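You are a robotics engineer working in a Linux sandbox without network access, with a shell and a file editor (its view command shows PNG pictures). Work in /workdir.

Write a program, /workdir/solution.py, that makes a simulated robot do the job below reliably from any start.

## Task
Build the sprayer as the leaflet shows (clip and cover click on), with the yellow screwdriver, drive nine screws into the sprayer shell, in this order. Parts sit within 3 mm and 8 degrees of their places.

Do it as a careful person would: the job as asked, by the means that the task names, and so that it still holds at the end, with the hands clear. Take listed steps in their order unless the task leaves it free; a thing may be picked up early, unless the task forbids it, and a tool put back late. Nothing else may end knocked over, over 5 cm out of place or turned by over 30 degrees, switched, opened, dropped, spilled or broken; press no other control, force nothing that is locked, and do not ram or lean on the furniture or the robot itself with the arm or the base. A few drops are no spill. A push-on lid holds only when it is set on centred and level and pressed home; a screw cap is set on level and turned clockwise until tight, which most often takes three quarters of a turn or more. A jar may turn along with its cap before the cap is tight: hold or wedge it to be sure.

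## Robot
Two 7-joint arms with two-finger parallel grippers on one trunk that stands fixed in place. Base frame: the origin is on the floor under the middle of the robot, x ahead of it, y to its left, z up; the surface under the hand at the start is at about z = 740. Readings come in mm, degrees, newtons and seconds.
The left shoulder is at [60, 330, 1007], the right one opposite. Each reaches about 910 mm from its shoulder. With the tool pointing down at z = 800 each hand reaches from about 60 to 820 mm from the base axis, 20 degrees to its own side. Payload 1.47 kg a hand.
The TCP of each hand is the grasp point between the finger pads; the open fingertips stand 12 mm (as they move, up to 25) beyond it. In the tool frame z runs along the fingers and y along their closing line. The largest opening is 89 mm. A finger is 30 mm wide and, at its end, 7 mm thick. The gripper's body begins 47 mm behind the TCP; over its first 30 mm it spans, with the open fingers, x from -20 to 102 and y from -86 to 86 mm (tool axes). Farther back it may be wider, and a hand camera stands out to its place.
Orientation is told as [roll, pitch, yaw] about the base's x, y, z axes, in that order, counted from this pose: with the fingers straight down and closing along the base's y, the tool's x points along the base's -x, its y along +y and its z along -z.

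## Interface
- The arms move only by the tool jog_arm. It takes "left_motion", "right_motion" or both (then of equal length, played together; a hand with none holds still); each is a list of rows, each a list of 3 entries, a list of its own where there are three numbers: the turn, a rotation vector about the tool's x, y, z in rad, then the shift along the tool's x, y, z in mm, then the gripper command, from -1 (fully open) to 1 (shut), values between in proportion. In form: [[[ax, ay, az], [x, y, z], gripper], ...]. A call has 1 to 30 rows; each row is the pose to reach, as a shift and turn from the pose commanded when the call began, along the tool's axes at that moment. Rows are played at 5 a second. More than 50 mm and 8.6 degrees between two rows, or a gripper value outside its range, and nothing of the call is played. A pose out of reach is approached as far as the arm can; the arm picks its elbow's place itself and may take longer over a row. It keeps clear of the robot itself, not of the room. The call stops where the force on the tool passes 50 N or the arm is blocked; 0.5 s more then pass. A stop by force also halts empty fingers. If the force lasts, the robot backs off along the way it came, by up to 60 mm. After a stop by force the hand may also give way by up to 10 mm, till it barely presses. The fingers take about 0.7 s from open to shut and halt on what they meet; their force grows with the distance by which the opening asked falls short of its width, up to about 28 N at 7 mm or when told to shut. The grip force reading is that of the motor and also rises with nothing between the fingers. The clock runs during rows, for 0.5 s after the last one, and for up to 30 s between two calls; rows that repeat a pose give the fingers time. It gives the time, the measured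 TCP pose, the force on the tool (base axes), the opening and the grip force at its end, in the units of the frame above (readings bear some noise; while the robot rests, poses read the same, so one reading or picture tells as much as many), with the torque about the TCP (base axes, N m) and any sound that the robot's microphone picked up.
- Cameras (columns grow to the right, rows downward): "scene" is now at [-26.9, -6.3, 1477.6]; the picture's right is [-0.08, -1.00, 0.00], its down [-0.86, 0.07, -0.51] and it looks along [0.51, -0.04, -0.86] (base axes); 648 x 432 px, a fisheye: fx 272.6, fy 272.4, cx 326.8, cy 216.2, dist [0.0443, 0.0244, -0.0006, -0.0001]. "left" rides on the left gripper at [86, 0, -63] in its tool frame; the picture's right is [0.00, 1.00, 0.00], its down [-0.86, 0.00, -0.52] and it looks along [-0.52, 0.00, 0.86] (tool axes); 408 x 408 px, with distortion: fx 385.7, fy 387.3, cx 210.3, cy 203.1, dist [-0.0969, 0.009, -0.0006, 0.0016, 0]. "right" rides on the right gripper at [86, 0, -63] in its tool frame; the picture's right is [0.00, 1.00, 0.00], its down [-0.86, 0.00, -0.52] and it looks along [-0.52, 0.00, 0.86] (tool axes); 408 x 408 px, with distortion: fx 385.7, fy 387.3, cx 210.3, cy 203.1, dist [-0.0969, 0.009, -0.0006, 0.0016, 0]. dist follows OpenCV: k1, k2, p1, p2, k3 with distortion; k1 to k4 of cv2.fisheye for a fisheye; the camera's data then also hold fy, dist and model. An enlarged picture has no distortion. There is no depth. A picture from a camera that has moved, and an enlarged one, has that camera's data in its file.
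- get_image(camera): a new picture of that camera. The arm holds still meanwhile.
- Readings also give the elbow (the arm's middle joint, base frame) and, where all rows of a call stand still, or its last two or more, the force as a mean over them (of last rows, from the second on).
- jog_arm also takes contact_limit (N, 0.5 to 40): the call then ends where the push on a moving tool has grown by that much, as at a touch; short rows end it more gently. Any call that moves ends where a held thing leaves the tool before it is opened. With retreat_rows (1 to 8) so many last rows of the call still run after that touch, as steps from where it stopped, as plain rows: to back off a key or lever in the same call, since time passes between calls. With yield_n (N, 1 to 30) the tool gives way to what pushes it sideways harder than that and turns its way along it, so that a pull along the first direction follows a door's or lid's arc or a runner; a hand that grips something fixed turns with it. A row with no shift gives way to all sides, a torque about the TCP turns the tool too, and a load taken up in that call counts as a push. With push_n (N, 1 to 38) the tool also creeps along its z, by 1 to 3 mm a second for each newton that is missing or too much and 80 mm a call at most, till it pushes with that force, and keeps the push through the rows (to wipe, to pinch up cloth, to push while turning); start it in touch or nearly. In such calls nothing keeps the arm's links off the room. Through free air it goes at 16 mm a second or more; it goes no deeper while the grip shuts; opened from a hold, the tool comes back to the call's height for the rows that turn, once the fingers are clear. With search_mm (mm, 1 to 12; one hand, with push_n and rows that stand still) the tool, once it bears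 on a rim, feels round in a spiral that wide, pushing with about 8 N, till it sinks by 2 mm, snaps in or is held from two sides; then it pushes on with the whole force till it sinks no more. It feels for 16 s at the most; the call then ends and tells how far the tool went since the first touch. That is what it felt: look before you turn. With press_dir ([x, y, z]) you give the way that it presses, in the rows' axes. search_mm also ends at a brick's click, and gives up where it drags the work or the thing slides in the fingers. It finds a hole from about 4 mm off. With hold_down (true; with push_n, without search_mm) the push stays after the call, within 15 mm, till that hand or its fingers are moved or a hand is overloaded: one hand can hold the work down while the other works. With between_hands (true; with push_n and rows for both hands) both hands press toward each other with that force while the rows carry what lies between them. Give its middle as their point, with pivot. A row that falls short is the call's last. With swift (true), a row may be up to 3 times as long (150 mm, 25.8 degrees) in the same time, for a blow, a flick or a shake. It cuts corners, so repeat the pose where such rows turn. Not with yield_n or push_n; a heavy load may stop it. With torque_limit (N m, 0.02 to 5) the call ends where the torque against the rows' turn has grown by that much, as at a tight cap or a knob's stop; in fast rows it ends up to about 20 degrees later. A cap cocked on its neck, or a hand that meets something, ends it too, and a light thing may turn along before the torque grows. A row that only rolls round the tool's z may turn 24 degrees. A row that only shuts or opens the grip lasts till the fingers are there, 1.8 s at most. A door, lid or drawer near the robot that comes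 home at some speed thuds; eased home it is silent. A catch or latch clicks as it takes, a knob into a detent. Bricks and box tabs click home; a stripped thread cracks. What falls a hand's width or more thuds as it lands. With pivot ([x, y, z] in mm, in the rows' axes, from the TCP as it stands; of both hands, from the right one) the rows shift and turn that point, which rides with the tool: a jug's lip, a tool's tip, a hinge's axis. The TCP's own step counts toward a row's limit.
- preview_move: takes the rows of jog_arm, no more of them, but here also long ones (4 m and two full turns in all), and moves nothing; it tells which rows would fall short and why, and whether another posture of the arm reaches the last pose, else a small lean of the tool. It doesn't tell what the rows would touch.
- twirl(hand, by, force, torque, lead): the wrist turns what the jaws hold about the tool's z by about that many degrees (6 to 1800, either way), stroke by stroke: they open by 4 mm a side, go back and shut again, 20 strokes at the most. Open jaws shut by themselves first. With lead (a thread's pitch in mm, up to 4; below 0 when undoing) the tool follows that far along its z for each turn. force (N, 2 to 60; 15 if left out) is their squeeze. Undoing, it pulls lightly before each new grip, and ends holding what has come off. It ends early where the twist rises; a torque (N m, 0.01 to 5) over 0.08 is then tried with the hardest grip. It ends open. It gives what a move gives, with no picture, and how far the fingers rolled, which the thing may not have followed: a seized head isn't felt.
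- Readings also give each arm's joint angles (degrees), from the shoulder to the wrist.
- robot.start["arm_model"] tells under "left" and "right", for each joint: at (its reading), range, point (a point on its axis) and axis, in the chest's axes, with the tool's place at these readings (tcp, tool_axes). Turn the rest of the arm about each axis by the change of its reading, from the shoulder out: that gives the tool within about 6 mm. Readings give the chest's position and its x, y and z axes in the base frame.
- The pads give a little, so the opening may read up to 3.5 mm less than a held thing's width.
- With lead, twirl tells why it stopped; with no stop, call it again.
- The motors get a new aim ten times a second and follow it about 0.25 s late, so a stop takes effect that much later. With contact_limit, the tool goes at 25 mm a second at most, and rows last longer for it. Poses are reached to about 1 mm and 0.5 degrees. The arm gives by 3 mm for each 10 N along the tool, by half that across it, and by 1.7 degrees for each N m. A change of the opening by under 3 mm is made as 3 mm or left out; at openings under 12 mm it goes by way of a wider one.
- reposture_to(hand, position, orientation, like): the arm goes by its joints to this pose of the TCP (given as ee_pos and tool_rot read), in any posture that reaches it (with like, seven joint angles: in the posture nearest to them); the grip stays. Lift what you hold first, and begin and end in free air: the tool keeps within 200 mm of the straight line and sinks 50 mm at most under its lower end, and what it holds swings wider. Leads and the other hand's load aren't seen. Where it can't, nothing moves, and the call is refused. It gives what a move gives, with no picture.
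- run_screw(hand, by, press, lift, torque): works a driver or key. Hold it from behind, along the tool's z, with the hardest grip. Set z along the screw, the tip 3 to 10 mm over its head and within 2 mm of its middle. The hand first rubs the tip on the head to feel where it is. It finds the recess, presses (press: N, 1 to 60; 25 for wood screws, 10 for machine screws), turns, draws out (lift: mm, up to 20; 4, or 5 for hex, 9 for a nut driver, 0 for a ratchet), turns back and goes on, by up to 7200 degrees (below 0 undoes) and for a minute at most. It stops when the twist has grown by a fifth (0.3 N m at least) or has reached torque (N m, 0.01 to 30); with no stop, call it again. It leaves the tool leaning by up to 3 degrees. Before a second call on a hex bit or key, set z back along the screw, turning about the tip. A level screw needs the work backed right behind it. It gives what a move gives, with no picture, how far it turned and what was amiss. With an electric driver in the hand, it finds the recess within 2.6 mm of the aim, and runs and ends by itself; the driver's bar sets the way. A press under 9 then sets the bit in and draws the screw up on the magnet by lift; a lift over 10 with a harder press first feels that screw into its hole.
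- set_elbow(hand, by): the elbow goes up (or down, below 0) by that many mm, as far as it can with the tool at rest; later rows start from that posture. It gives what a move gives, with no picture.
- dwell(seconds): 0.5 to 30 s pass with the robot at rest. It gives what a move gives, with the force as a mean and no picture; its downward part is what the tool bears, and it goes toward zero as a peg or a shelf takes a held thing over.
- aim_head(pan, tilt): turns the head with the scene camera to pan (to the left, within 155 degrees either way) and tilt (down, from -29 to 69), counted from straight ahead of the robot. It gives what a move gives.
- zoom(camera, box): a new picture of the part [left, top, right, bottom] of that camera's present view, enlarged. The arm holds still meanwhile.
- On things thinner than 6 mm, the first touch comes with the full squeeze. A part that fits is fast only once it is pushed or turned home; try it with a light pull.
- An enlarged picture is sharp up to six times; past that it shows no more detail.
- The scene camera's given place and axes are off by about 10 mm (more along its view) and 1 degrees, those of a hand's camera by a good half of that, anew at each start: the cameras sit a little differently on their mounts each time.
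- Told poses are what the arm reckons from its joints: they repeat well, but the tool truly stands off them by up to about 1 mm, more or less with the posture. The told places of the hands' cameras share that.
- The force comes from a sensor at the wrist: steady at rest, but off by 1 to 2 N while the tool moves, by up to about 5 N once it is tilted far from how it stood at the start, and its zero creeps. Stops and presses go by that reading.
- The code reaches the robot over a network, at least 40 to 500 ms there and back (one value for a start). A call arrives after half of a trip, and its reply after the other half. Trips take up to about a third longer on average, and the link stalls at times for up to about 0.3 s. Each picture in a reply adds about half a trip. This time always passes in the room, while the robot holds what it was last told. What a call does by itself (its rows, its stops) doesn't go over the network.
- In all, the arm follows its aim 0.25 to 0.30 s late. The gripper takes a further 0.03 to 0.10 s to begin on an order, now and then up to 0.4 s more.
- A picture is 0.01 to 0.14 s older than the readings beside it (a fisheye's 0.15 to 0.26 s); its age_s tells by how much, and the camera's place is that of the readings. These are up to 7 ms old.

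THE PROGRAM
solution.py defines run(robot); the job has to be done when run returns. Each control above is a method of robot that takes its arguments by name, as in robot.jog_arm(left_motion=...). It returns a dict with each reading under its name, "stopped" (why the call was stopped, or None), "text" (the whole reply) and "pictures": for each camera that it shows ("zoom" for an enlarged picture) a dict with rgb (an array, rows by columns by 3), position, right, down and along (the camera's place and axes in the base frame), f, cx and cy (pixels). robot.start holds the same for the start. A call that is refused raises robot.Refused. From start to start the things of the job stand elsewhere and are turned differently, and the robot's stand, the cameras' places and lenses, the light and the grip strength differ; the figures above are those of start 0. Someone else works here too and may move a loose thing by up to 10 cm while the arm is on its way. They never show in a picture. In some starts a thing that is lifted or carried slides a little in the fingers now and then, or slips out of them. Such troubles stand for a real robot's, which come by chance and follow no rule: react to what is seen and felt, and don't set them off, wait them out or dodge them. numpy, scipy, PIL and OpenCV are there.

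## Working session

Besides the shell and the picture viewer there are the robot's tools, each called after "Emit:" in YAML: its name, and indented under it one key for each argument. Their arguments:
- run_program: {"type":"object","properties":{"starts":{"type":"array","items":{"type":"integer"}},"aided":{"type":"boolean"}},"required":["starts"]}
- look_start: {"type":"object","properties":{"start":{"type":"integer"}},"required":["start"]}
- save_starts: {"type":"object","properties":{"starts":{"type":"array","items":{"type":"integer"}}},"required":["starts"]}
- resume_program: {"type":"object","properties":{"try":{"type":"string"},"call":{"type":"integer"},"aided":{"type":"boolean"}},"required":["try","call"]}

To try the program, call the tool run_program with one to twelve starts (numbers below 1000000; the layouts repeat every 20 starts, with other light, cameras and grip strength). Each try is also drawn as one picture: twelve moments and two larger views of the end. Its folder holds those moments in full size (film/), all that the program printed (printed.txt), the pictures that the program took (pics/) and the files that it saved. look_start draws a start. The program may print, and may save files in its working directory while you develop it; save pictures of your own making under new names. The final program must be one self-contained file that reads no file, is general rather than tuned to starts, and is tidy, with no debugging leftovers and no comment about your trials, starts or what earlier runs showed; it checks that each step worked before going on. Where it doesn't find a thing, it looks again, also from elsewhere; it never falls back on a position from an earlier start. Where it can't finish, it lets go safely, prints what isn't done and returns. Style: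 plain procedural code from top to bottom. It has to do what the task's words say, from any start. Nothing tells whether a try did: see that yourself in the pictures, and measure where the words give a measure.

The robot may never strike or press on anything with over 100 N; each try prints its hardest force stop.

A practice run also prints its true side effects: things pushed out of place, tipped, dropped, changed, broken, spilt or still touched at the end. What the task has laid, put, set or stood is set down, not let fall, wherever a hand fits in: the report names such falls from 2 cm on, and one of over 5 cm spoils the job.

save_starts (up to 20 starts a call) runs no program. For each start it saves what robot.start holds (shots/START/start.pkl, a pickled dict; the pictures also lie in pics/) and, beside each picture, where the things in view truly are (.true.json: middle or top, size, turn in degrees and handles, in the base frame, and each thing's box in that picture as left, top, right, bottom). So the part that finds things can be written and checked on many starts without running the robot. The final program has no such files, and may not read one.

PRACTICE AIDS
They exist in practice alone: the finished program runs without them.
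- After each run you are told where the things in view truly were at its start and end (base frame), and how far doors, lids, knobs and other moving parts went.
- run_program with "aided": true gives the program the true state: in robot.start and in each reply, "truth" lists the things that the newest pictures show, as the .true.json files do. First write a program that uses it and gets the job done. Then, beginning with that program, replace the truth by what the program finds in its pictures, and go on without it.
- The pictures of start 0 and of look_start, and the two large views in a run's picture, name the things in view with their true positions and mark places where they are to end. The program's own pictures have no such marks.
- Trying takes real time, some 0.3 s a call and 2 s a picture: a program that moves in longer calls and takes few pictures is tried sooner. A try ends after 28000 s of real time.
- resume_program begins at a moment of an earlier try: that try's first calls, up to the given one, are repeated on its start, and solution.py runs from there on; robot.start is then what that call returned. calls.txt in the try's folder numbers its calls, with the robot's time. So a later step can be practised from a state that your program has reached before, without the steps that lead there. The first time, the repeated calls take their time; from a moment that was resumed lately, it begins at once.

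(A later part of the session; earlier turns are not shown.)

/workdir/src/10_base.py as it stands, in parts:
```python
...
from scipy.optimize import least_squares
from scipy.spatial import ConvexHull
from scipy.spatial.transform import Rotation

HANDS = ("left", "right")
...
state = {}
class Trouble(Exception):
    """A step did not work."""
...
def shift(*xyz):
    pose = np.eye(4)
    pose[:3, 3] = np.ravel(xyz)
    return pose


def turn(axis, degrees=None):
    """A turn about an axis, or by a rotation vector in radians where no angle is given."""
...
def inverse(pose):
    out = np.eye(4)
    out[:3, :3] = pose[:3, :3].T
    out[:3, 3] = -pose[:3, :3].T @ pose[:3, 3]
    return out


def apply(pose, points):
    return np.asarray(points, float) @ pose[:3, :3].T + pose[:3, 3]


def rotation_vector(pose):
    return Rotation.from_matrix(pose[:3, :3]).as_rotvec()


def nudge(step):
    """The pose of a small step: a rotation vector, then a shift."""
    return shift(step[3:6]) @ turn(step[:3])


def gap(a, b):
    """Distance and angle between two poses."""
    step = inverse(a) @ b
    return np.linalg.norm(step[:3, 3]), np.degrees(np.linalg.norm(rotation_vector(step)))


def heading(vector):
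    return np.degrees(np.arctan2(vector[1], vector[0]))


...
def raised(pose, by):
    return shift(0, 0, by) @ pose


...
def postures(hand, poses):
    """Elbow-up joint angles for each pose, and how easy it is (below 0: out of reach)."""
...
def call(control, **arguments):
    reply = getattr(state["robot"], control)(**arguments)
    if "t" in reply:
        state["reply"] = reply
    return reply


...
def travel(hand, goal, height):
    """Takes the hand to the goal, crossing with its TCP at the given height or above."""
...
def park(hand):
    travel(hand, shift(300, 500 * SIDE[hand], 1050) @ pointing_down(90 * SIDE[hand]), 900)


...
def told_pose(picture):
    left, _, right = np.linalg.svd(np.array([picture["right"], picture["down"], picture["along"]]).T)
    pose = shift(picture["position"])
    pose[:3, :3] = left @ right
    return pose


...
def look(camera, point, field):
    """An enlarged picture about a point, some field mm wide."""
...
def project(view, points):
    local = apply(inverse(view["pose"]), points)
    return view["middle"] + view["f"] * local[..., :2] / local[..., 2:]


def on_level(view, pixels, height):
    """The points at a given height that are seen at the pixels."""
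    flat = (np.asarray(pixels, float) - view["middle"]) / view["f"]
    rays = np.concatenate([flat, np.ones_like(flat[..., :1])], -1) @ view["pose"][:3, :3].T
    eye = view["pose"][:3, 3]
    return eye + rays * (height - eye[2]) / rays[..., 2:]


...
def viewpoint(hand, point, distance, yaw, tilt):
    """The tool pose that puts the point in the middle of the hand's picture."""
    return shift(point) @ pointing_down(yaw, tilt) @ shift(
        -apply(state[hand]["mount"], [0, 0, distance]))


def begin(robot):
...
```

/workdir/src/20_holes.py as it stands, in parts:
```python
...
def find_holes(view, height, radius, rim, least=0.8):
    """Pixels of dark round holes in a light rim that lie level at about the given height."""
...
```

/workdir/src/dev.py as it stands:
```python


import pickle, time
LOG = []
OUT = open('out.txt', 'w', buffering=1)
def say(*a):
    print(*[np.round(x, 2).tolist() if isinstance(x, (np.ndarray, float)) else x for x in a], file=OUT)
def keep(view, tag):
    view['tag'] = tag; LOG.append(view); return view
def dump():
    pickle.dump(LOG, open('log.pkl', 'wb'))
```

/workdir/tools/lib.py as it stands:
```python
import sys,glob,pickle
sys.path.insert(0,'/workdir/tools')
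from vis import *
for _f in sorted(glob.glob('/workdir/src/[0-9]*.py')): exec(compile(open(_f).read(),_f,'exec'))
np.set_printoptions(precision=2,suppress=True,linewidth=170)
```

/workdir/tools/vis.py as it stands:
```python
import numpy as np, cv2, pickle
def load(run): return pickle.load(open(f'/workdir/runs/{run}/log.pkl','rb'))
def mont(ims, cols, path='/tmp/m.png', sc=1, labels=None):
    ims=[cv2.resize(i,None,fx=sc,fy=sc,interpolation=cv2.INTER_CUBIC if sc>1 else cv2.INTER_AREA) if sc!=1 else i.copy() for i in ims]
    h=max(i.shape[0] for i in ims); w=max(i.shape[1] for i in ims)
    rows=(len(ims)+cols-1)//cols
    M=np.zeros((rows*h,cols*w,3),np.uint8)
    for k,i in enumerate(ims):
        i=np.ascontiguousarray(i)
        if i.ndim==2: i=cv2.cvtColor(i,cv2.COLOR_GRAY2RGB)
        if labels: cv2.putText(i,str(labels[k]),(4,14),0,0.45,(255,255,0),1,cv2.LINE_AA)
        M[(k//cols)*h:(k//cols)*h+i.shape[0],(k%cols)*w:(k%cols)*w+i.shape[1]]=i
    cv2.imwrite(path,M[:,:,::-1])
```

Emit:
run_program:
  starts: [0,1,18]

```text
start 0: the program ran to its end; ended at 9 s after 14 calls; force stops 0; side effects: none; picture: runs/009_start0/film.png
truly, at the start (base frame, mm): pump motor middle [628.0, 226.0, 760.0], turned -107.0 degrees; pump head middle [517.0, 357.0, 753.0], turned 29.0 degrees; green circuit board middle [612.0, 91.0, 763.0], turned -96.0 degrees; line filter middle [562.0, 233.0, 758.0], turned -107.0 degrees; brass jet middle [554.0, 162.0, 755.0], turned 85.0 degrees; blue lamp board middle [547.0, 94.0, 761.0], turned -96.0 degrees; red contact middle [509.0, 192.0, 762.0], turned -96.0 degrees; black contact middle [459.0, 197.0, 762.0], turned -96.0 degrees; sprayer cell middle [489.0, 250.0, 757.0], turned -96.0 degrees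; teal micro switch middle [400.0, -25.0, 750.0], turned 58.0 degrees; orange motor clip middle [373.0, 224.0, 746.0], turned 131.0 degrees; sprayer cover middle [447.0, -427.0, 753.0], turned -128.0 degrees; yellow screwdriver middle [699.0, -346.0, 757.0], turned -75.0 degrees; sprayer shell middle [553.0, -100.0, 771.0], turned -90.0 degrees; grey parts board middle [544.0, 166.0, 749.0], turned -96.0 degrees; leaflet middle [819.0, 9.0, 873.0], turned -79.0 degrees
truly, at the end (base frame, mm): pump motor middle [628.0, 226.0, 760.0], turned -107.0 degrees; pump head middle [517.0, 357.0, 753.0], turned 29.0 degrees; green circuit board middle [612.0, 91.0, 763.0], turned -96.0 degrees; line filter middle [562.0, 233.0, 758.0], turned -107.0 degrees; brass jet middle [554.0, 162.0, 755.0], turned 85.0 degrees; blue lamp board middle [547.0, 94.0, 761.0], turned -96.0 degrees; red contact middle [509.0, 192.0, 762.0], turned -96.0 degrees; black contact middle [459.0, 197.0, 762.0], turned -96.0 degrees; sprayer cell middle [489.0, 250.0, 757.0], turned -96.0 degrees; orange motor clip middle [373.0, 224.0, 746.0], turned 131.0 degrees; sprayer cover middle [447.0, -427.0, 753.0], turned -128.0 degrees; yellow screwdriver middle [699.0, -346.0, 757.0], turned -75.0 degrees; sprayer shell middle [553.0, -100.0, 771.0], turned -90.0 degrees

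start 1: the program ran to its end; ended at 17 s after 15 calls; force stops 0; side effects: none; picture: runs/009_start1/film.png
truly, at the start (base frame, mm): pump motor middle [548.0, 293.0, 760.0], turned -93.0 degrees; pump head middle [345.0, 173.0, 757.0], turned -43.0 degrees; green circuit board middle [546.0, 157.0, 763.0], turned -90.0 degrees; line filter middle [481.0, 293.0, 758.0], turned -93.0 degrees; brass jet middle [481.0, 222.0, 755.0], turned 90.0 degrees; sprayer cell middle [407.0, 303.0, 757.0], turned -90.0 degrees; teal micro switch middle [553.0, 366.0, 750.0], turned 71.0 degrees; orange motor clip middle [600.0, 334.0, 749.0], turned -18.0 degrees; sprayer cover middle [561.0, -424.0, 753.0], turned 78.0 degrees; yellow screwdriver middle [633.0, -293.0, 757.0], turned 89.0 degrees; sprayer shell middle [419.0, -39.0, 771.0], turned 148.0 degrees; grey parts board middle [471.0, 225.0, 749.0], turned -90.0 degrees; motor stock box middle [813.0, 460.0, 770.0], turned -88.0 degrees; leaflet middle [756.0, 82.0, 873.0], turned -84.0 degrees; motor stock box middle [808.0, 550.0, 770.0], turned -93.0 degrees
truly, at the end (base frame, mm): pump motor middle [548.0, 293.0, 760.0], turned -93.0 degrees; pump head middle [345.0, 173.0, 757.0], turned -43.0 degrees; green circuit board middle [546.0, 157.0, 763.0], turned -90.0 degrees; line filter middle [481.0, 293.0, 758.0], turned -93.0 degrees; brass jet middle [481.0, 222.0, 755.0], turned 90.0 degrees; sprayer cell middle [407.0, 303.0, 757.0], turned -90.0 degrees; teal micro switch middle [553.0, 366.0, 750.0], turned 71.0 degrees; orange motor clip middle [600.0, 334.0, 749.0], turned -18.0 degrees; sprayer cover middle [561.0, -424.0, 753.0], turned 78.0 degrees; yellow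 screwdriver middle [633.0, -293.0, 757.0], turned 89.0 degrees; sprayer shell middle [419.0, -39.0, 771.0], turned 148.0 degrees; grey parts board middle [471.0, 225.0, 749.0], turned -90.0 degrees

start 18: the program ran to its end; ended at 14 s after 14 calls; force stops 0; side effects: none; picture: runs/009_start18/film.png
truly, at the start (base frame, mm): pump motor middle [617.0, 243.0, 760.0], turned -93.0 degrees; pump head middle [747.0, -12.0, 753.0], turned 107.0 degrees; green circuit board middle [632.0, 108.0, 763.0], turned -83.0 degrees; line filter middle [551.0, 235.0, 758.0], turned -93.0 degrees; brass jet middle [560.0, 165.0, 755.0], turned 98.0 degrees; red contact middle [509.0, 183.0, 762.0], turned -83.0 degrees; black contact middle [459.0, 177.0, 762.0], turned -83.0 degrees; sprayer cell middle [476.0, 236.0, 757.0], turned -83.0 degrees; teal micro switch middle [563.0, 303.0, 750.0], turned 177.0 degrees; orange motor clip middle [805.0, 5.0, 746.0], turned -161.0 degrees; sprayer cover middle [496.0, -409.0, 753.0], turned -89.0 degrees; yellow screwdriver middle [656.0, -373.0, 757.0], turned -2.0 degrees; sprayer shell middle [603.0, -100.0, 771.0], turned -90.0 degrees; grey parts board middle [549.0, 166.0, 749.0], turned -83.0 degrees
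truly, at the end (base frame, mm): pump motor middle [617.0, 243.0, 760.0], turned -93.0 degrees; pump head middle [747.0, -12.0, 753.0], turned 107.0 degrees; green circuit board middle [632.0, 108.0, 763.0], turned -83.0 degrees; line filter middle [551.0, 235.0, 758.0], turned -93.0 degrees; brass jet middle [560.0, 165.0, 755.0], turned 98.0 degrees; red contact middle [509.0, 183.0, 762.0], turned -83.0 degrees; black contact middle [459.0, 177.0, 762.0], turned -83.0 degrees; sprayer cell middle [476.0, 236.0, 757.0], turned -83.0 degrees; teal micro switch middle [563.0, 303.0, 750.0], turned 177.0 degrees; sprayer cover middle [496.0, -409.0, 753.0], turned -89.0 degrees; yellow screwdriver middle [656.0, -373.0, 757.0], turned -2.0 degrees; sprayer shell middle [603.0, -100.0, 771.0], turned -90.0 degrees
```

```bash
cd /workdir; cat > /tmp/a.py <<'E'
exec(open('/workdir/tools/lib.py').read())
L=load('009_start18')
ims=[]
for v in L[5:][::-1]+L[:5][::-1]:
    im=v['rgb'].copy()
    h=find_holes(v,789,1.0,2.2,0.7)
    for p in h: cv2.circle(im,tuple(int(a) for a in p),8,(255,0,0),2)
    print(v['tag'],round(v['f']),len(h))
    ims.append(im)
mont(ims,5,sc=0.5)
E
python3 /tmp/a.py
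```

```text
survey 800 560 1576 0
survey 800 280 1716 9
survey 800 0 1754 49
survey 800 -280 1710 47
survey 800 -560 1573 31
survey 470 560 1290 0
survey 470 280 1408 0
survey 470 0 1461 8
survey 470 -280 1407 20
survey 470 -560 1287 0
```

View /tmp/m.png

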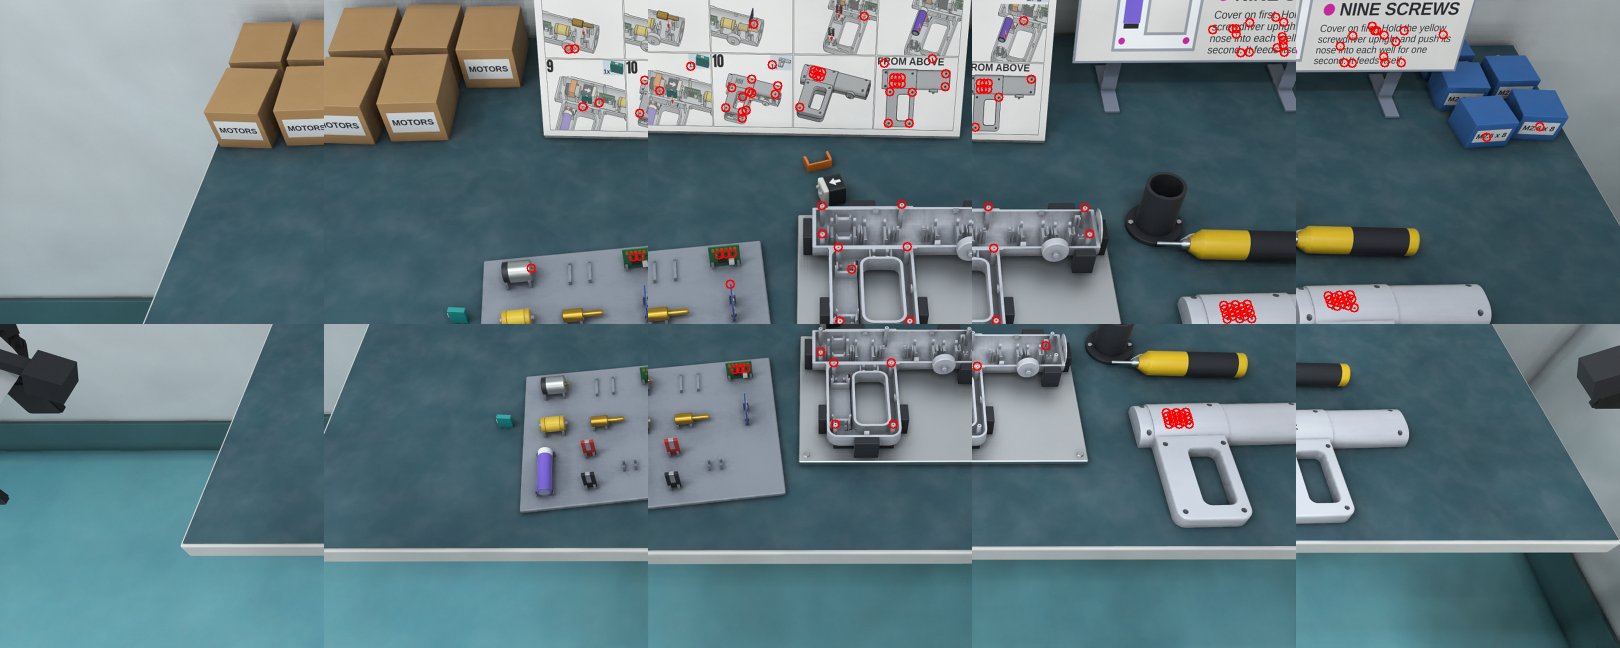

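```bash
cd /workdir; python3 - <<'E'
s=open('src/10_base.py').read()
s=s.replace("from scipy.spatial import ConvexHull\n","from scipy.spatial import ConvexHull, cKDTree\n")
open('src/10_base.py','w').write(s)
E
cat > src/30_calibrate.py <<'E'


def match_pattern(points, pattern, tolerance):
    """The level pose that lays most of the pattern on the points, and how many it meets."""
    if len(points) < 3:
        return np.eye(4), 0
    seen, wanted = points[:, 0] + 1j * points[:, 1], pattern[:, 0] + 1j * pattern[:, 1]
    tree, best = cKDTree(points[:, :2]), (0, 1, 0)
    for a, b in zip(*np.triu_indices(len(wanted), 1)):
        factor = (seen[None] - seen[:, None]) / (wanted[b] - wanted[a])
        first, second = np.nonzero(np.abs(np.abs(factor) - 1) < 0.05)
        if abs(wanted[b] - wanted[a]) < 80 or not len(first):
            continue
        factor = factor[first, second]
        laid = seen[first, None] + factor[:, None] * (wanted - wanted[a])
        score = np.clip(1 - (tree.query(np.stack([laid.real, laid.imag], -1))[0] / tolerance) ** 4, 0, 1).sum(1)
        k = score.argmax()
        if score[k] > best[0]:
            best = (score[k], factor[k], seen[first[k]] - factor[k] * wanted[a])
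    score, factor, origin = best
    return shift(origin.real, origin.imag, 0) @ turn(Z, np.degrees(np.angle(factor))), score


def holes_in(views, height, radius, rim, least):
    """The holes of several views, as (view, pixel) pairs and as points at the given height."""
    found = [(view, pixel) for view in views for pixel in find_holes(view, height, radius, rim, least)]
    return found, np.array([on_level(view, pixel, height) for view, pixel in found]).reshape(-1, 3)


def sight_bosses(views, pose, least=0.8):
    """Matches the holes in views of one camera place to the bosses of a shell near the pose."""
    height = apply(pose, BOSSES)[:, 2].mean()
    found, points = holes_in(views, height, 1.0, 2.2, least)
    near = np.linalg.norm(points - pose[:3, 3], axis=1) < 180
    flat = on_level(views[0], project(views[0], apply(pose, BOSSES)), height)
    laid, score = match_pattern(points[near], flat - pose[:3, 3], 3.0)
    if score < 4.5 or gap(laid, np.eye(4))[1] > 8:
        return []
    distance, index = cKDTree(apply(laid, flat - pose[:3, 3])[:, :2]).query(points[:, :2])
    return [(view, pixel, boss) for (view, pixel), off, boss in zip(found, distance, index) if off < 5]


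def adjust(sightings, pose, level):
    """Fits the shell's pose and the errors of the cameras' mounts to the sightings of the bosses."""
    cameras = sorted({group[0][0]["camera"] for group in sightings})
    spread = [0.001 if level else 0.1] * 2 + [1, 99, 99, 8]
    spread += ([0.012] * 3 + [7, 7, 12]) * len(cameras) + ([0.0012] * 3 + [0.4] * 3) * len(sightings)
    spread = np.array(spread)
    rays = [np.array([(pixel - view["middle"]) / view["f"] for view, pixel, _ in group]) for group in sightings]

    def misses(values):
        steps = [nudge(step) for step in (values * spread).reshape(-1, 6)]
        out = [values]
        for k, group in enumerate(sightings):
            view = group[0][0]
            eye = view["told"] @ steps[1 + cameras.index(view["camera"])] @ steps[1 + len(cameras) + k]
            local = apply(inverse(eye) @ pose @ steps[0], BOSSES[[boss for *_, boss in group]])
            miss = (local[:, :2] - rays[k] * local[:, 2:]).ravel() / (0.25 if view["camera"] == "scene" else 0.08)
            out.append(miss / (1 + (miss / 4) ** 2) ** 0.25)
        return np.concatenate(out)

    steps = (least_squares(misses, np.zeros(len(spread)), method="lm").x * spread).reshape(-1, 6)
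    for camera, step in zip(cameras, steps[1:]):
        state[camera]["error"] = nudge(step)
    return pose @ nudge(steps[0])


def spread_viewpoints(hand, point, distance, count):
    """Reachable viewpoints of a point that differ from each other as much as possible."""
    poses = np.array([viewpoint(hand, point, distance, yaw, tilt) for yaw in range(0, 360, 15) for tilt in (-12, 10, 31)])
    joints, ease = postures(hand, poses)
    poses, roll = poses[ease > 0.3], joints[ease > 0.3, 6]
    chosen = [np.abs(roll).argmax()]
    while len(chosen) < min(count, len(poses)):
        apart = np.linalg.norm((poses[:, None] - poses[chosen])[..., :3, :3] * [1, 1, 2], axis=(2, 3))
        chosen.append(apart.min(1).argmax())
    return poses[sorted(chosen, key=lambda k: roll[k])]


def look_at_bosses(hand, pose):
    return [look(hand, apply(pose, BOSSES[group].mean(0)), 125) for group in BOSS_GROUPS]


def survey():
    """Enlarged pictures of the whole bench from the head."""
    for hand in HANDS:
        park(hand)
    return [look("scene", np.array([x, y, TABLE]), 380) for x in (490, 800) for y in (-560, -280, 0, 280, 560)]


def find_shell(views):
    height = TABLE + SHELL_MIDDLE + BOSSES[:, 2].mean()
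    pose, score = match_pattern(holes_in(views, height, 1.0, 2.2, 0.65)[1], BOSSES, 2.5)
    if score < 5.5:
        raise Trouble("the shell was not found")
    return raised(pose, TABLE + SHELL_MIDDLE)


def calibrate(views):
    """Finds the shell and, by its bosses, how the cameras sit on their mounts."""
    pose = find_shell(views)
    sightings = [sight_bosses(views, pose, 0.65)]
    for hand in HANDS:
        seen = 0
        for place in spread_viewpoints(hand, pose[:3, 3], 330, 6):
            travel(hand, place, 950)
            group = sight_bosses(look_at_bosses(hand, pose), pose)
            if group:
                sightings.append(group)
                seen += 1
        park(hand)
        if seen < 3:
            raise Trouble(f"the {hand} camera did not make out the shell")
    state["sightings"] = sightings
    return adjust([group for group in sightings if group], pose, False)
E
cat > src/15_models.py <<'E'


# ---------------------------------------------------------------- the sprayer
# Each part's axes are those of the shell once it is in: x towards the tip, y away from the grip, z up.

TABLE = 740.0
SHELL_MIDDLE = 31.5
BOSSES = np.array([[-100.1, 81.1, 17.4], [-100.0, 38.2, 17.4], [-12.3, 79.3, 20.4], [97.5, 80.5, 17.5], [97.5, 39.6, 17.5],
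                   [-83.0, 19.8, 16.2], [-9.2, 19.9, 16.2], [-82.8, -81.0, 16.2], [-13.0, -80.9, 16.2]])
BOSS_GROUPS = [[0, 1, 5], [2, 6], [3, 4], [7, 8]]
E
cat > /tmp/main.py <<'E'
def run(robot):
    begin(robot)
    call("aim_head", pan=0, tilt=55)
    p = call("get_image", camera="scene")["pictures"]["scene"]
    state["scene"].update(lens=p, told=told_pose(p))
    views = survey()
    t0 = time.time()
    shell = calibrate(views)
    say('shell', shell[:3, 3], np.degrees(rotation_vector(shell @ turn(Z, 90))), [len(g) for g in state['sightings']], time.time() - t0)
    for c in ('scene',) + HANDS: say(c, np.degrees(rotation_vector(state[c]['error'])), state[c]['error'][:3, 3])
    for v in views:
        v['pose'] = v['told'] @ state['scene']['error']; keep(v, 'survey')
    spots = [(-80, 60), (-45, 60), (0, 60), (40, 60), (82, 60), (-74, 3), (-74, -66), (-28, 22)]
    for yaw, tilt in [(-90, 31), (-90, -5), (-180, -5), (-270, -5), (0, -5), (-45, 10), (-135, 10)]:
        for k, (u, v) in enumerate(spots):
            pt = apply(shell, [u, v, 0])
            goal = viewpoint('right', pt, 230, yaw, tilt)
            if postures('right', goal)[1][0] < 0: continue
            travel('right', goal, 880)
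            keep(look('right', pt, 62), f'seat {k} {yaw} {tilt}')
    for yaw, tilt in [(0, -5), (-90, 31)]:
        travel('right', viewpoint('right', shell[:3, 3], 420, yaw, tilt), 900)
        for u, v in [(-60, 50), (60, 50), (-60, -50), (60, -50)]:
            keep(look('right', apply(shell, [u, v, 0]), 170), f'whole {yaw} {tilt}')
    LOG.append({'tag': 'state', 'shell': shell, 'state': {k: v for k, v in state.items() if k not in ('robot', 'sightings')}, 'sightings': [[({a: b for a, b in v.items() if a != 'rgb'}, p, k) for v, p, k in g] for g in state['sightings']]})
    dump()
E
cat > tools/build.sh <<'E'
#!/bin/bash
cd /workdir; cat src/[0-9]*.py src/dev.py ${1:-/tmp/main.py} > solution.py; python3 -m py_compile solution.py && echo built
E
chmod +x tools/build.sh; tools/build.sh
```

```text
built
```

Emit:
run_program:
  starts: [7]

```text
start 7: the program ran to its end; ended at 303 s after 207 calls; force stops 0; side effects: none; picture: runs/010_start7/film.png
truly, at the start (base frame, mm): pump motor middle [625.0, 248.0, 760.0], turned -112.0 degrees; pump head middle [702.0, -37.0, 753.0], turned 45.0 degrees; green circuit board middle [595.0, 116.0, 763.0], turned -102.0 degrees; line filter middle [559.0, 262.0, 758.0], turned -112.0 degrees; brass jet middle [545.0, 192.0, 755.0], turned 79.0 degrees; blue lamp board middle [531.0, 125.0, 761.0], turned -102.0 degrees; red contact middle [503.0, 227.0, 762.0], turned -102.0 degrees; black contact middle [454.0, 237.0, 762.0], turned -102.0 degrees; sprayer cell middle [488.0, 287.0, 757.0], turned -102.0 degrees; teal micro switch middle [590.0, 243.0, 756.0], turned 79.0 degrees; orange motor clip middle [699.0, 65.0, 746.0], turned 28.0 degrees; sprayer cover middle [528.0, -515.0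, 753.0], turned -41.0 degrees; yellow screwdriver middle [712.0, -224.0, 757.0], turned 170.0 degrees; sprayer shell middle [553.0, -100.0, 771.0], turned -90.0 degrees; grey parts board middle [535.0, 197.0, 749.0], turned -102.0 degrees
truly, at the end (base frame, mm): pump motor middle [625.0, 248.0, 760.0], turned -112.0 degrees; pump head middle [702.0, -37.0, 753.0], turned 45.0 degrees; green circuit board middle [595.0, 116.0, 763.0], turned -102.0 degrees; line filter middle [559.0, 262.0, 758.0], turned -112.0 degrees; brass jet middle [545.0, 192.0, 755.0], turned 79.0 degrees; blue lamp board middle [531.0, 125.0, 761.0], turned -102.0 degrees; red contact middle [503.0, 227.0, 762.0], turned -102.0 degrees; black contact middle [454.0, 237.0, 762.0], turned -102.0 degrees; sprayer cell middle [488.0, 287.0, 757.0], turned -102.0 degrees; teal micro switch middle [590.0, 243.0, 756.0], turned 79.0 degrees; orange motor clip middle [699.0, 65.0, 746.0], turned 28.0 degrees; sprayer cover middle [528.0, -515.0, 753.0], turned -41.0 degrees; yellow screwdriver middle [712.0, -224.0, 757.0], turned 170.0 degrees; sprayer shell middle [553.0, -100.0, 771.0], turned -90.0 degrees; leaflet middle [862.0, 4.0, 873.0], turned -90.0 degrees
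```

```bash
cd /workdir; cat runs/010_start7/out.txt; tail -3 runs/010_start7/printed.txt | cut -c1-300
```

```text
shell [553.93, -99.94, 771.84] [-0.04, -0.15, -0.08] [15, 10, 9, 9, 9, 9, 9, 9, 10, 9, 10, 9, 10] 43.44
scene [-0.88, 0.21, 0.38] [3.42, -2.58, 16.73]
left [-0.4, 0.52, 0.38] [6.48, 3.11, 6.37]
right [0.74, 0.56, 0.24] [5.01, 4.39, 0.54]
```

```bash
cd /workdir; cat >> tools/lib.py <<'E'
def ortho(view, frame, u0, u1, v0, v1, w, ppm=12, grid=5):
    """top-down resample in a frame at height w; u to the right, v up"""
    us=u0+(np.arange(int((u1-u0)*ppm))+.5)/ppm; vs=v1-(np.arange(int((v1-v0)*ppm))+.5)/ppm
    U,V=np.meshgrid(us,vs); px=project(view,apply(frame,np.stack([U,V,np.full_like(U,w)],-1))).astype(np.float32)
    im=cv2.remap(view['rgb'],px[...,0],px[...,1],cv2.INTER_CUBIC)
    if grid:
        for u in np.arange(np.ceil(u0),u1):
            x=int((u-u0)*ppm); big=u%grid==0
            cv2.line(im,(x,0),(x,10 if big else 4),(255,255,0),1)
            if u%(2*grid)==0: cv2.putText(im,'%d'%u,(x-10,24),0,0.4,(255,255,0),1,cv2.LINE_AA)
        for v in np.arange(np.ceil(v0),v1):
            y=int((v1-v)*ppm); big=v%grid==0
            cv2.line(im,(0,y),(10 if big else 4,y),(255,255,0),1)
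            if v%(2*grid)==0: cv2.putText(im,'%d'%v,(12,y+4),0,0.4,(255,255,0),1,cv2.LINE_AA)
    return im
def stretch(im,lo=1,hi=99.5):
    a,b=np.percentile(im,[lo,hi]); return np.clip((im.astype(float)-a)/(b-a)*255,0,255).astype(np.uint8)
E
cat > /tmp/a.py <<'E'
exec(open('/workdir/tools/lib.py').read())
L=load('010_start7'); S=L[-1]['shell']
W=[v for v in L if v['tag'].startswith('whole -90')]
ims=[ortho(v,S,-120,120,-100,100,5,6,0) for v in W]
M=np.max(ims,0)
for u in range(-120,120,10): cv2.line(M,((u+120)*6,0),((u+120)*6,8),(255,255,0),1); cv2.putText(M,str(u),((u+120)*6-10,20),0,0.35,(255,255,0),1)
for v in range(-100,100,10): cv2.line(M,(0,(100-v)*6),(8,(100-v)*6),(255,255,0),1); cv2.putText(M,str(v),(10,(100-v)*6+4),0,0.35,(255,255,0),1)
mont([M],1)
print([v['tag'] for v in L if v['tag'].startswith('seat 0')])
E
python3 /tmp/a.py
```

```text
['seat 0 -90 31', 'seat 0 -90 -5', 'seat 0 -180 -5', 'seat 0 -270 -5', 'seat 0 0 -5', 'seat 0 -45 10', 'seat 0 -135 10']
```

View /tmp/m.png

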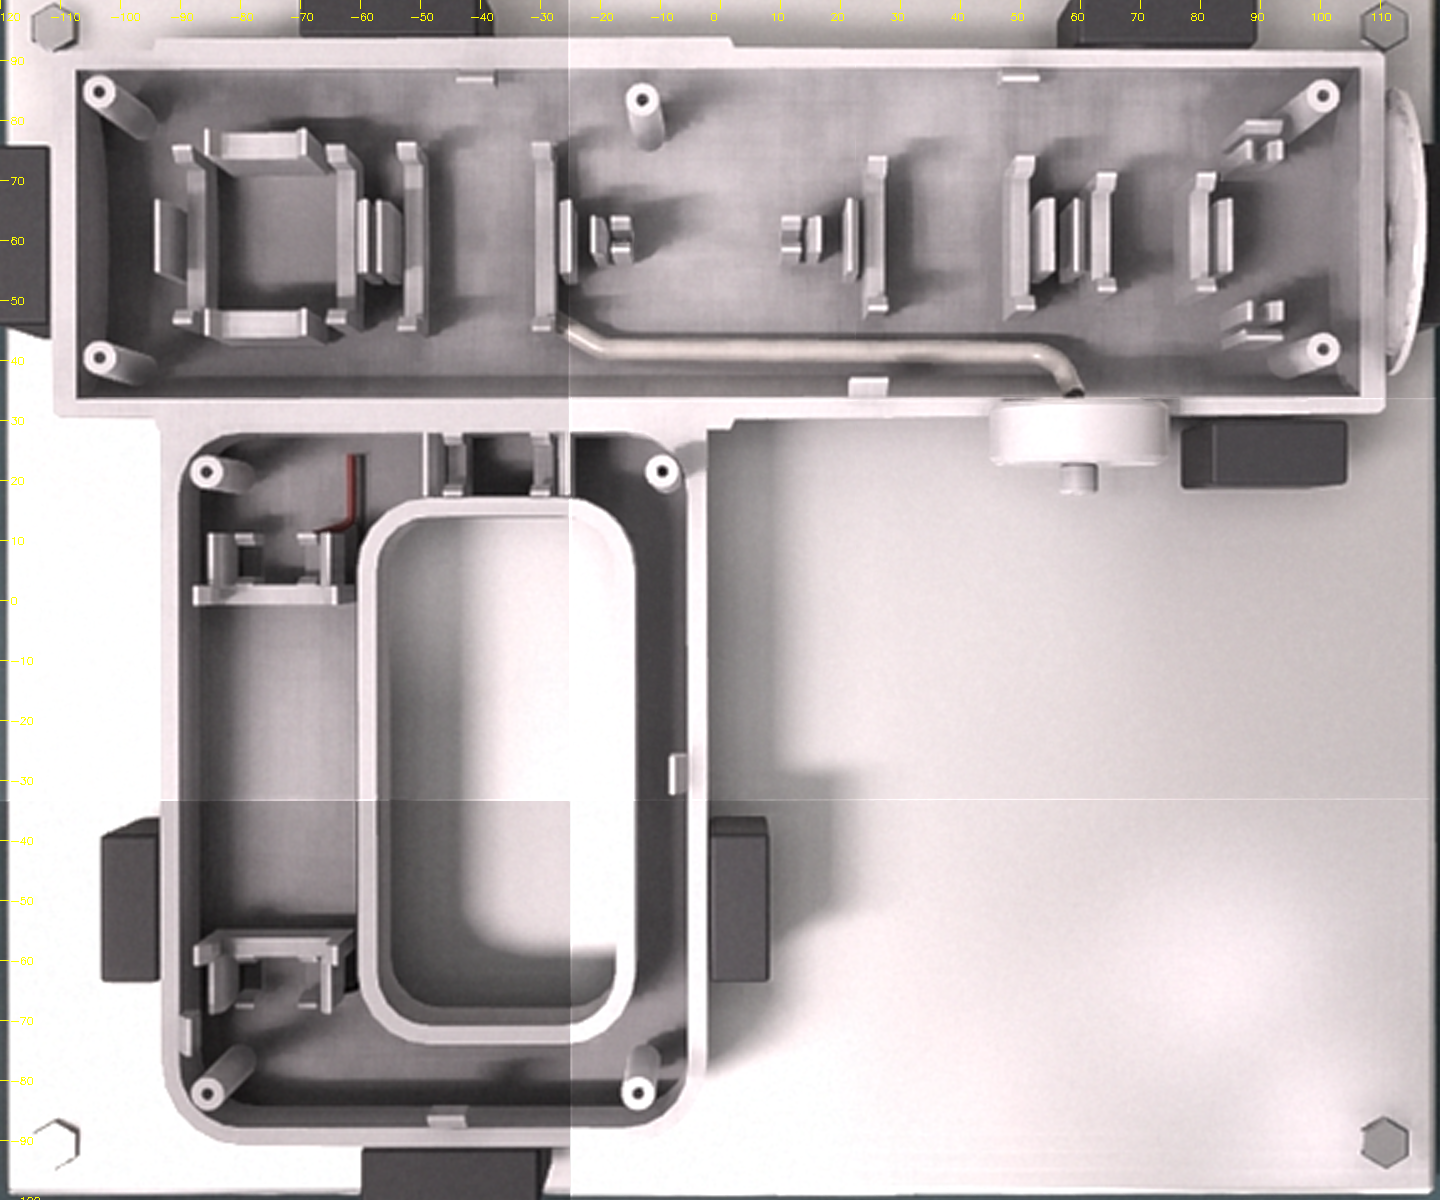

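```bash
cd /workdir; cat > /tmp/a.py <<'E'
exec(open('/workdir/tools/lib.py').read())
L=load('010_start7'); S=L[-1]['shell']
D={v['tag']:v for v in L}
ims=[stretch(D[f'seat {k} {y}']['rgb']) for y in ('0 -5','-45 10') for k in (0,1,2,3,4)]
ims=[stretch(D[f'seat {k} {y}']['rgb']) for k,y in [(0,'0 -5'),(0,'-90 -5'),(1,'-45 10'),(2,'-45 10'),(3,'-45 10'),(4,'-45 10'),(5,'-45 10'),(5,'0 -5'),(6,'-135 10'),(7,'-45 10'),(7,'-180 -5'),(4,'-90 -5')]]
mont(ims,4)
E
python3 /tmp/a.py
```

```text
(no output)
```

View /tmp/m.png

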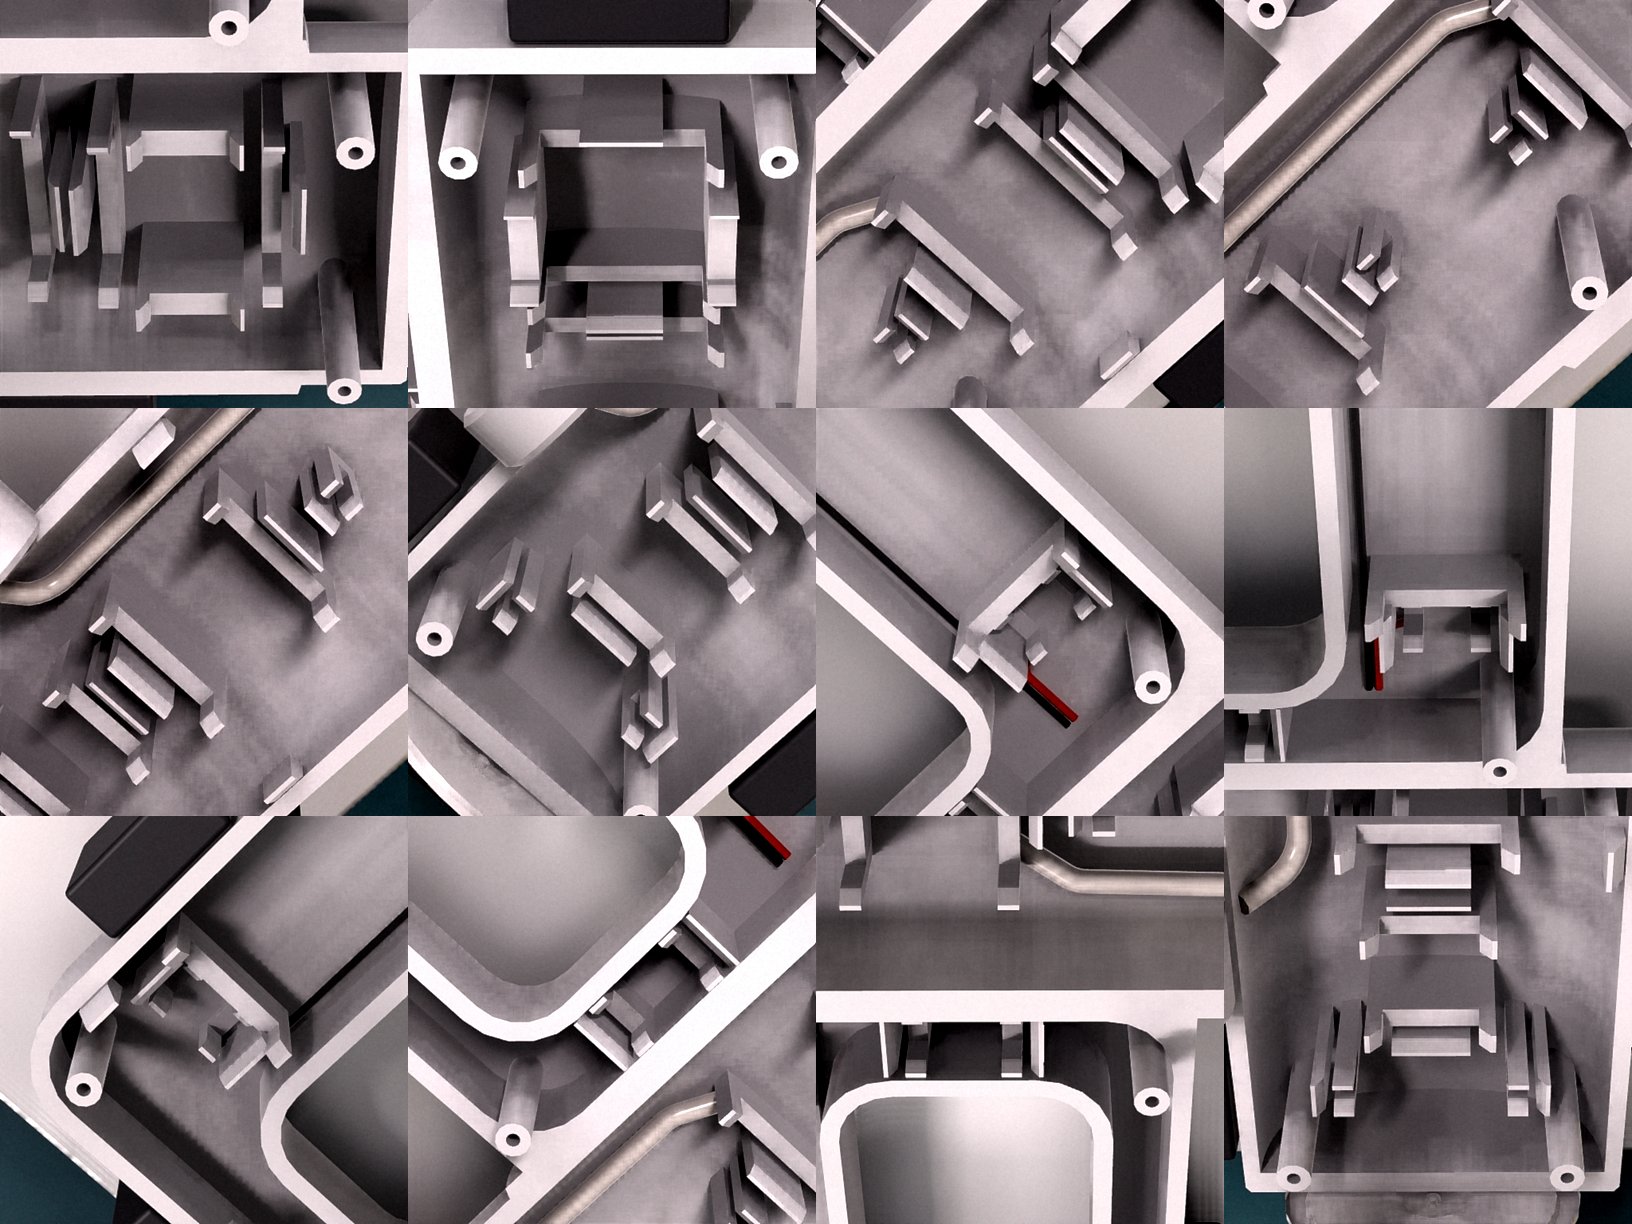

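```bash
cd /workdir; cat > /tmp/a.py <<'E'
exec(open('/workdir/tools/lib.py').read())
from scipy import ndimage as ni
L=load('010_start7'); S=L[-1]['shell']
spots = [(-80, 60), (-45, 60), (0, 60), (40, 60), (82, 60), (-74, 3), (-74, -66), (-28, 22)]
ims=[]
ws=np.arange(-14,22,0.25); ppm=8; R=22
for k,(u,v) in enumerate(spots):
    V=[x for x in L if x['tag'].startswith(f'seat {k} ')]
    vol=[]
    G=[]
    for x in V:
        g=x['rgb'][...,1].astype(np.float32); g=g/np.percentile(g,98.5)
        G.append(dict(x,rgb=g))
    for w in ws:
        O=np.array([ortho(x,S,u-R,u+R,v-R,v+R,w,ppm,0) for x in G])
        # edge consistency: gradient agreement of bright parts
        B=np.clip((O-0.72)/0.2,0,1)
        B[O==0]=np.nan
        vol.append(np.nanmean(B,0)**3)
    vol=np.nan_to_num(np.array(vol))
    sm=ni.gaussian_filter(vol,(1,5,5))
    best=sm.argmax(0); val=np.take_along_axis(vol,best[None],0)[0]
    lab,n=ni.label(val>0.6)
    print('seat',k)
    for j in range(1,n+1):
        m=lab==j
        if m.sum()<40 or m.sum()>3000: continue
        md=ni.binary_dilation(m,iterations=5)
        prof=vol[:,md].sum(1); iw=prof.argmax()
        mm=(vol[iw]>0.3)&md; r,c=np.nonzero(mm)
        if len(r): print('  u %.1f..%.1f v %.1f..%.1f w %.2f'%(u-R+c.min()/ppm,u-R+(c.max()+1)/ppm,v+R-(r.max()+1)/ppm,v+R-r.min()/ppm,ws[iw]))
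    col=cv2.applyColorMap(((ws[best]+14)/36*255).astype(np.uint8),cv2.COLORMAP_TURBO)[...,::-1]*val[...,None]
    ims.append(col.astype(np.uint8))
mont(ims,4)
E
python3 /tmp/a.py 2>/dev/null
```

```text
seat 0
  u -102.0..-98.2 v 79.2..82.0 w 18.00
  u -82.6..-71.8 v 73.1..77.2 w 5.25
  u -85.8..-85.1 v 73.1..77.1 w 9.00
  u -91.6..-88.6 v 73.9..75.0 w 6.00
  u -95.0..-94.4 v 54.4..66.1 w 4.00
  u -82.9..-71.5 v 43.5..47.6 w 5.00
  u -70.1..-69.1 v 43.5..47.6 w 9.00
  u -91.6..-88.6 v 45.8..46.4 w 6.25
  u -66.1..-63.2 v 45.8..46.2 w 6.00
  u -102.0..-98.2 v 38.0..41.5 w 18.00
seat 1
  u -54.6..-51.6 v 74.1..76.1 w 3.00
  u -32.2..-29.2 v 74.5..76.1 w 3.00
  u -66.0..-63.0 v 72.8..75.1 w 5.75
  u -60.2..-59.6 v 54.5..66.4 w 4.00
  u -57.9..-57.4 v 54.5..66.4 w 3.00
  u -65.9..-63.0 v 45.9..46.5 w 6.25
  u -54.6..-51.6 v 44.9..45.5 w 3.25
  u -32.1..-29.2 v 44.9..45.5 w 3.25
seat 2
  u -15.6..-10.5 v 77.4..82.0 w 21.25
  u -18.5..-15.8 v 62.5..63.4 w 5.00
  u 9.9..12.6 v 62.6..63.4 w 5.25
  u -18.5..-15.8 v 57.6..58.2 w 5.25
  u -22.0..-19.2 v 42.0..43.8 w -7.50
  u -20.1..-16.8 v 42.0..43.1 w -7.25
  u -17.1..-10.1 v 41.9..43.1 w -7.00
  u -11.1..-4.0 v 41.9..43.1 w -7.00
  u -5.0..7.2 v 41.8..43.0 w -6.75
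seat 3
  u 24.4..27.4 v 70.9..73.4 w 5.75
  u 48.8..51.8 v 71.5..73.2 w 5.75
  u 21.0..21.6 v 54.6..66.5 w 3.75
  u 24.4..27.4 v 48.0..48.6 w 6.25
seat 4
  u 94.4..98.4 v 78.6..82.0 w 18.00
  u 96.6..99.5 v 78.8..82.0 w 18.00
  u 86.6..92.2 v 78.1..78.8 w 9.00
  u 86.6..87.2 v 72.5..75.5 w 8.75
  u 91.6..92.4 v 72.6..75.5 w 8.75
  u 79.0..81.9 v 68.1..70.5 w 6.75
  u 62.4..65.4 v 68.0..70.5 w 6.75
  u 79.0..81.9 v 57.0..65.6 w -0.25
  u 84.8..85.2 v 55.5..65.0 w 3.00
  u 62.5..65.5 v 51.0..51.8 w 7.00
  u 79.0..81.9 v 51.0..51.8 w 7.00
  u 86.8..87.4 v 46.0..49.0 w 8.75
  u 91.8..92.5 v 46.1..49.0 w 8.75
  u 86.8..92.4 v 42.8..43.4 w 9.00
  u 94.5..99.5 v 38.0..42.9 w 18.00
seat 5
  u -94.6..-92.1 v -19.0..25.0 w 9.75
seat 6
  u -86.2..-81.2 v -83.1..-78.1 w 17.00
  u -93.1..-88.5 v -88.0..-85.2 w 14.75
  u -91.0..-86.2 v -88.0..-85.2 w 6.50
seat 7
  u -12.4..-9.1 v 18.8..23.0 w 16.75
  u -32.0..-29.1 v 16.8..17.5 w 6.00
  u -46.5..-43.6 v 16.1..17.5 w 6.00
```

View /tmp/m.png

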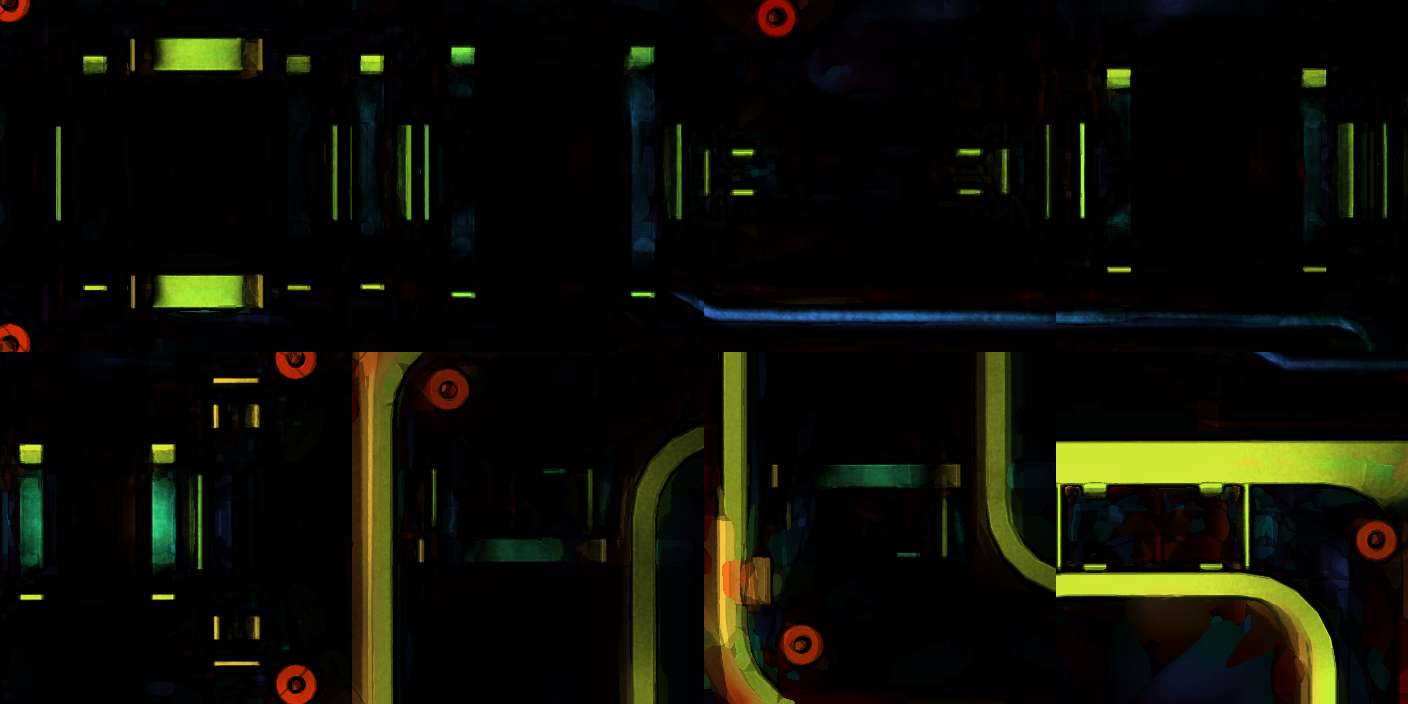

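```bash
cd /workdir; cat > /tmp/a.py <<'E'
exec(open('/workdir/tools/lib.py').read())
L=load('010_start7'); S=L[-1]['shell']; state.update(L[-1]['state']); G=L[-1]['sightings']
def show(p): d=inverse(S)@p; return np.r_[d[:3,3],np.degrees(rotation_vector(d))]
for h in HANDS:
    for level in (False,True):
        S0=shift(S[:3,3])@turn(Z,heading(S[:3,0]))
        p=adjust([g for g in G if g[0][0]['camera']==h],S0,level); print(h,level,show(p),np.degrees(rotation_vector(state[h]['error'])),state[h]['error'][:3,3])
# per view residual shifts
E=state['right']['error']
for g in G:
    if g[0][0]['camera']!='right': continue
    d=[apply(inverse(S),on_level(dict(v,pose=v['told']@E),px,apply(S,BOSSES[k])[2]))-BOSSES[k] for v,px,k in g]
    T=g[0][0]['hands']['right'][0]
    print('cal',T[:3,3].round(),round(heading(-T[:3,0])),np.mean(d,0)[:2],np.std(d,0)[:2])
for v in L:
    if v['tag'].startswith(('seat 0','seat 4','seat 6')):
        v['pose']=v['told']@E
        out=[]
        for px in find_holes(v,789,1.0,2.2):
            P=apply(S,BOSSES); k=np.linalg.norm(project(v,P)-px,axis=1).argmin()
            d=apply(inverse(S),on_level(v,px,P[k,2]))-BOSSES[k]
            if np.linalg.norm(d)<3: out.append(d[:2])
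        if out: print(v['tag'],np.mean(out,0))
E
python3 /tmp/a.py
```

```text
left False [ 0.58 -0.68 -0.3  -0.06 -0.03 -0.01] [-0.4   0.53  0.38] [6.49 2.99 6.65]
left True [ 0.53 -0.75 -0.31 -0.09 -0.01  0.  ] [-0.4   0.53  0.36] [6.46 3.01 6.66]
right False [-0.57  0.74  0.05  0.06  0.03 -0.01] [0.75 0.56 0.24] [5.   4.39 0.48]
right True [-0.58  0.57  0.1  -0.01  0.03 -0.03] [0.75 0.55 0.26] [5.05 4.4  0.46]
cal [ 599. -124. 1003.] -45 [-0.18  0.87] [0.09 0.09]
cal [571.  34. 968.] -90 [-0.23  0.66] [0.14 0.1 ]
cal [ 542. -124. 1002.] -135 [-0.61  1.11] [0.18 0.07]
cal [ 635. -207.  968.] 120 [-0.25  0.64] [0.15 0.18]
cal [ 543.  -68. 1003.] 135 [-0.82  0.74] [0.05 0.04]
cal [ 539. -128. 1002.] 45 [-0.49  0.74] [0.03 0.05]
seat 0 -90 31 [-0.77  0.55]
seat 4 -90 31 [-0.32  0.78]
seat 6 -90 31 [-0.88  0.33]
seat 0 -90 -5 [-0.42  0.63]
seat 4 -90 -5 [-0.03  0.75]
seat 6 -90 -5 [-0.38  0.22]
seat 0 -180 -5 [-0.62  0.19]
seat 4 -180 -5 [-0.41  0.3 ]
seat 6 -180 -5 [-0.76 -0.02]
seat 0 -270 -5 [-1.18  0.51]
seat 4 -270 -5 [-0.68  0.75]
seat 6 -270 -5 [-1.56  0.35]
seat 0 0 -5 [-1.27  1.34]
seat 4 0 -5 [-0.7   1.04]
seat 6 0 -5 [-1.53  0.78]
seat 0 -45 10 [-0.64  0.93]
seat 4 -45 10 [-0.46  0.81]
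seat 6 -45 10 [-0.61  0.77]
seat 0 -135 10 [-0.63  0.59]
seat 4 -135 10 [-0.33  0.45]
seat 6 -135 10 [-0.74 -0.05]
```

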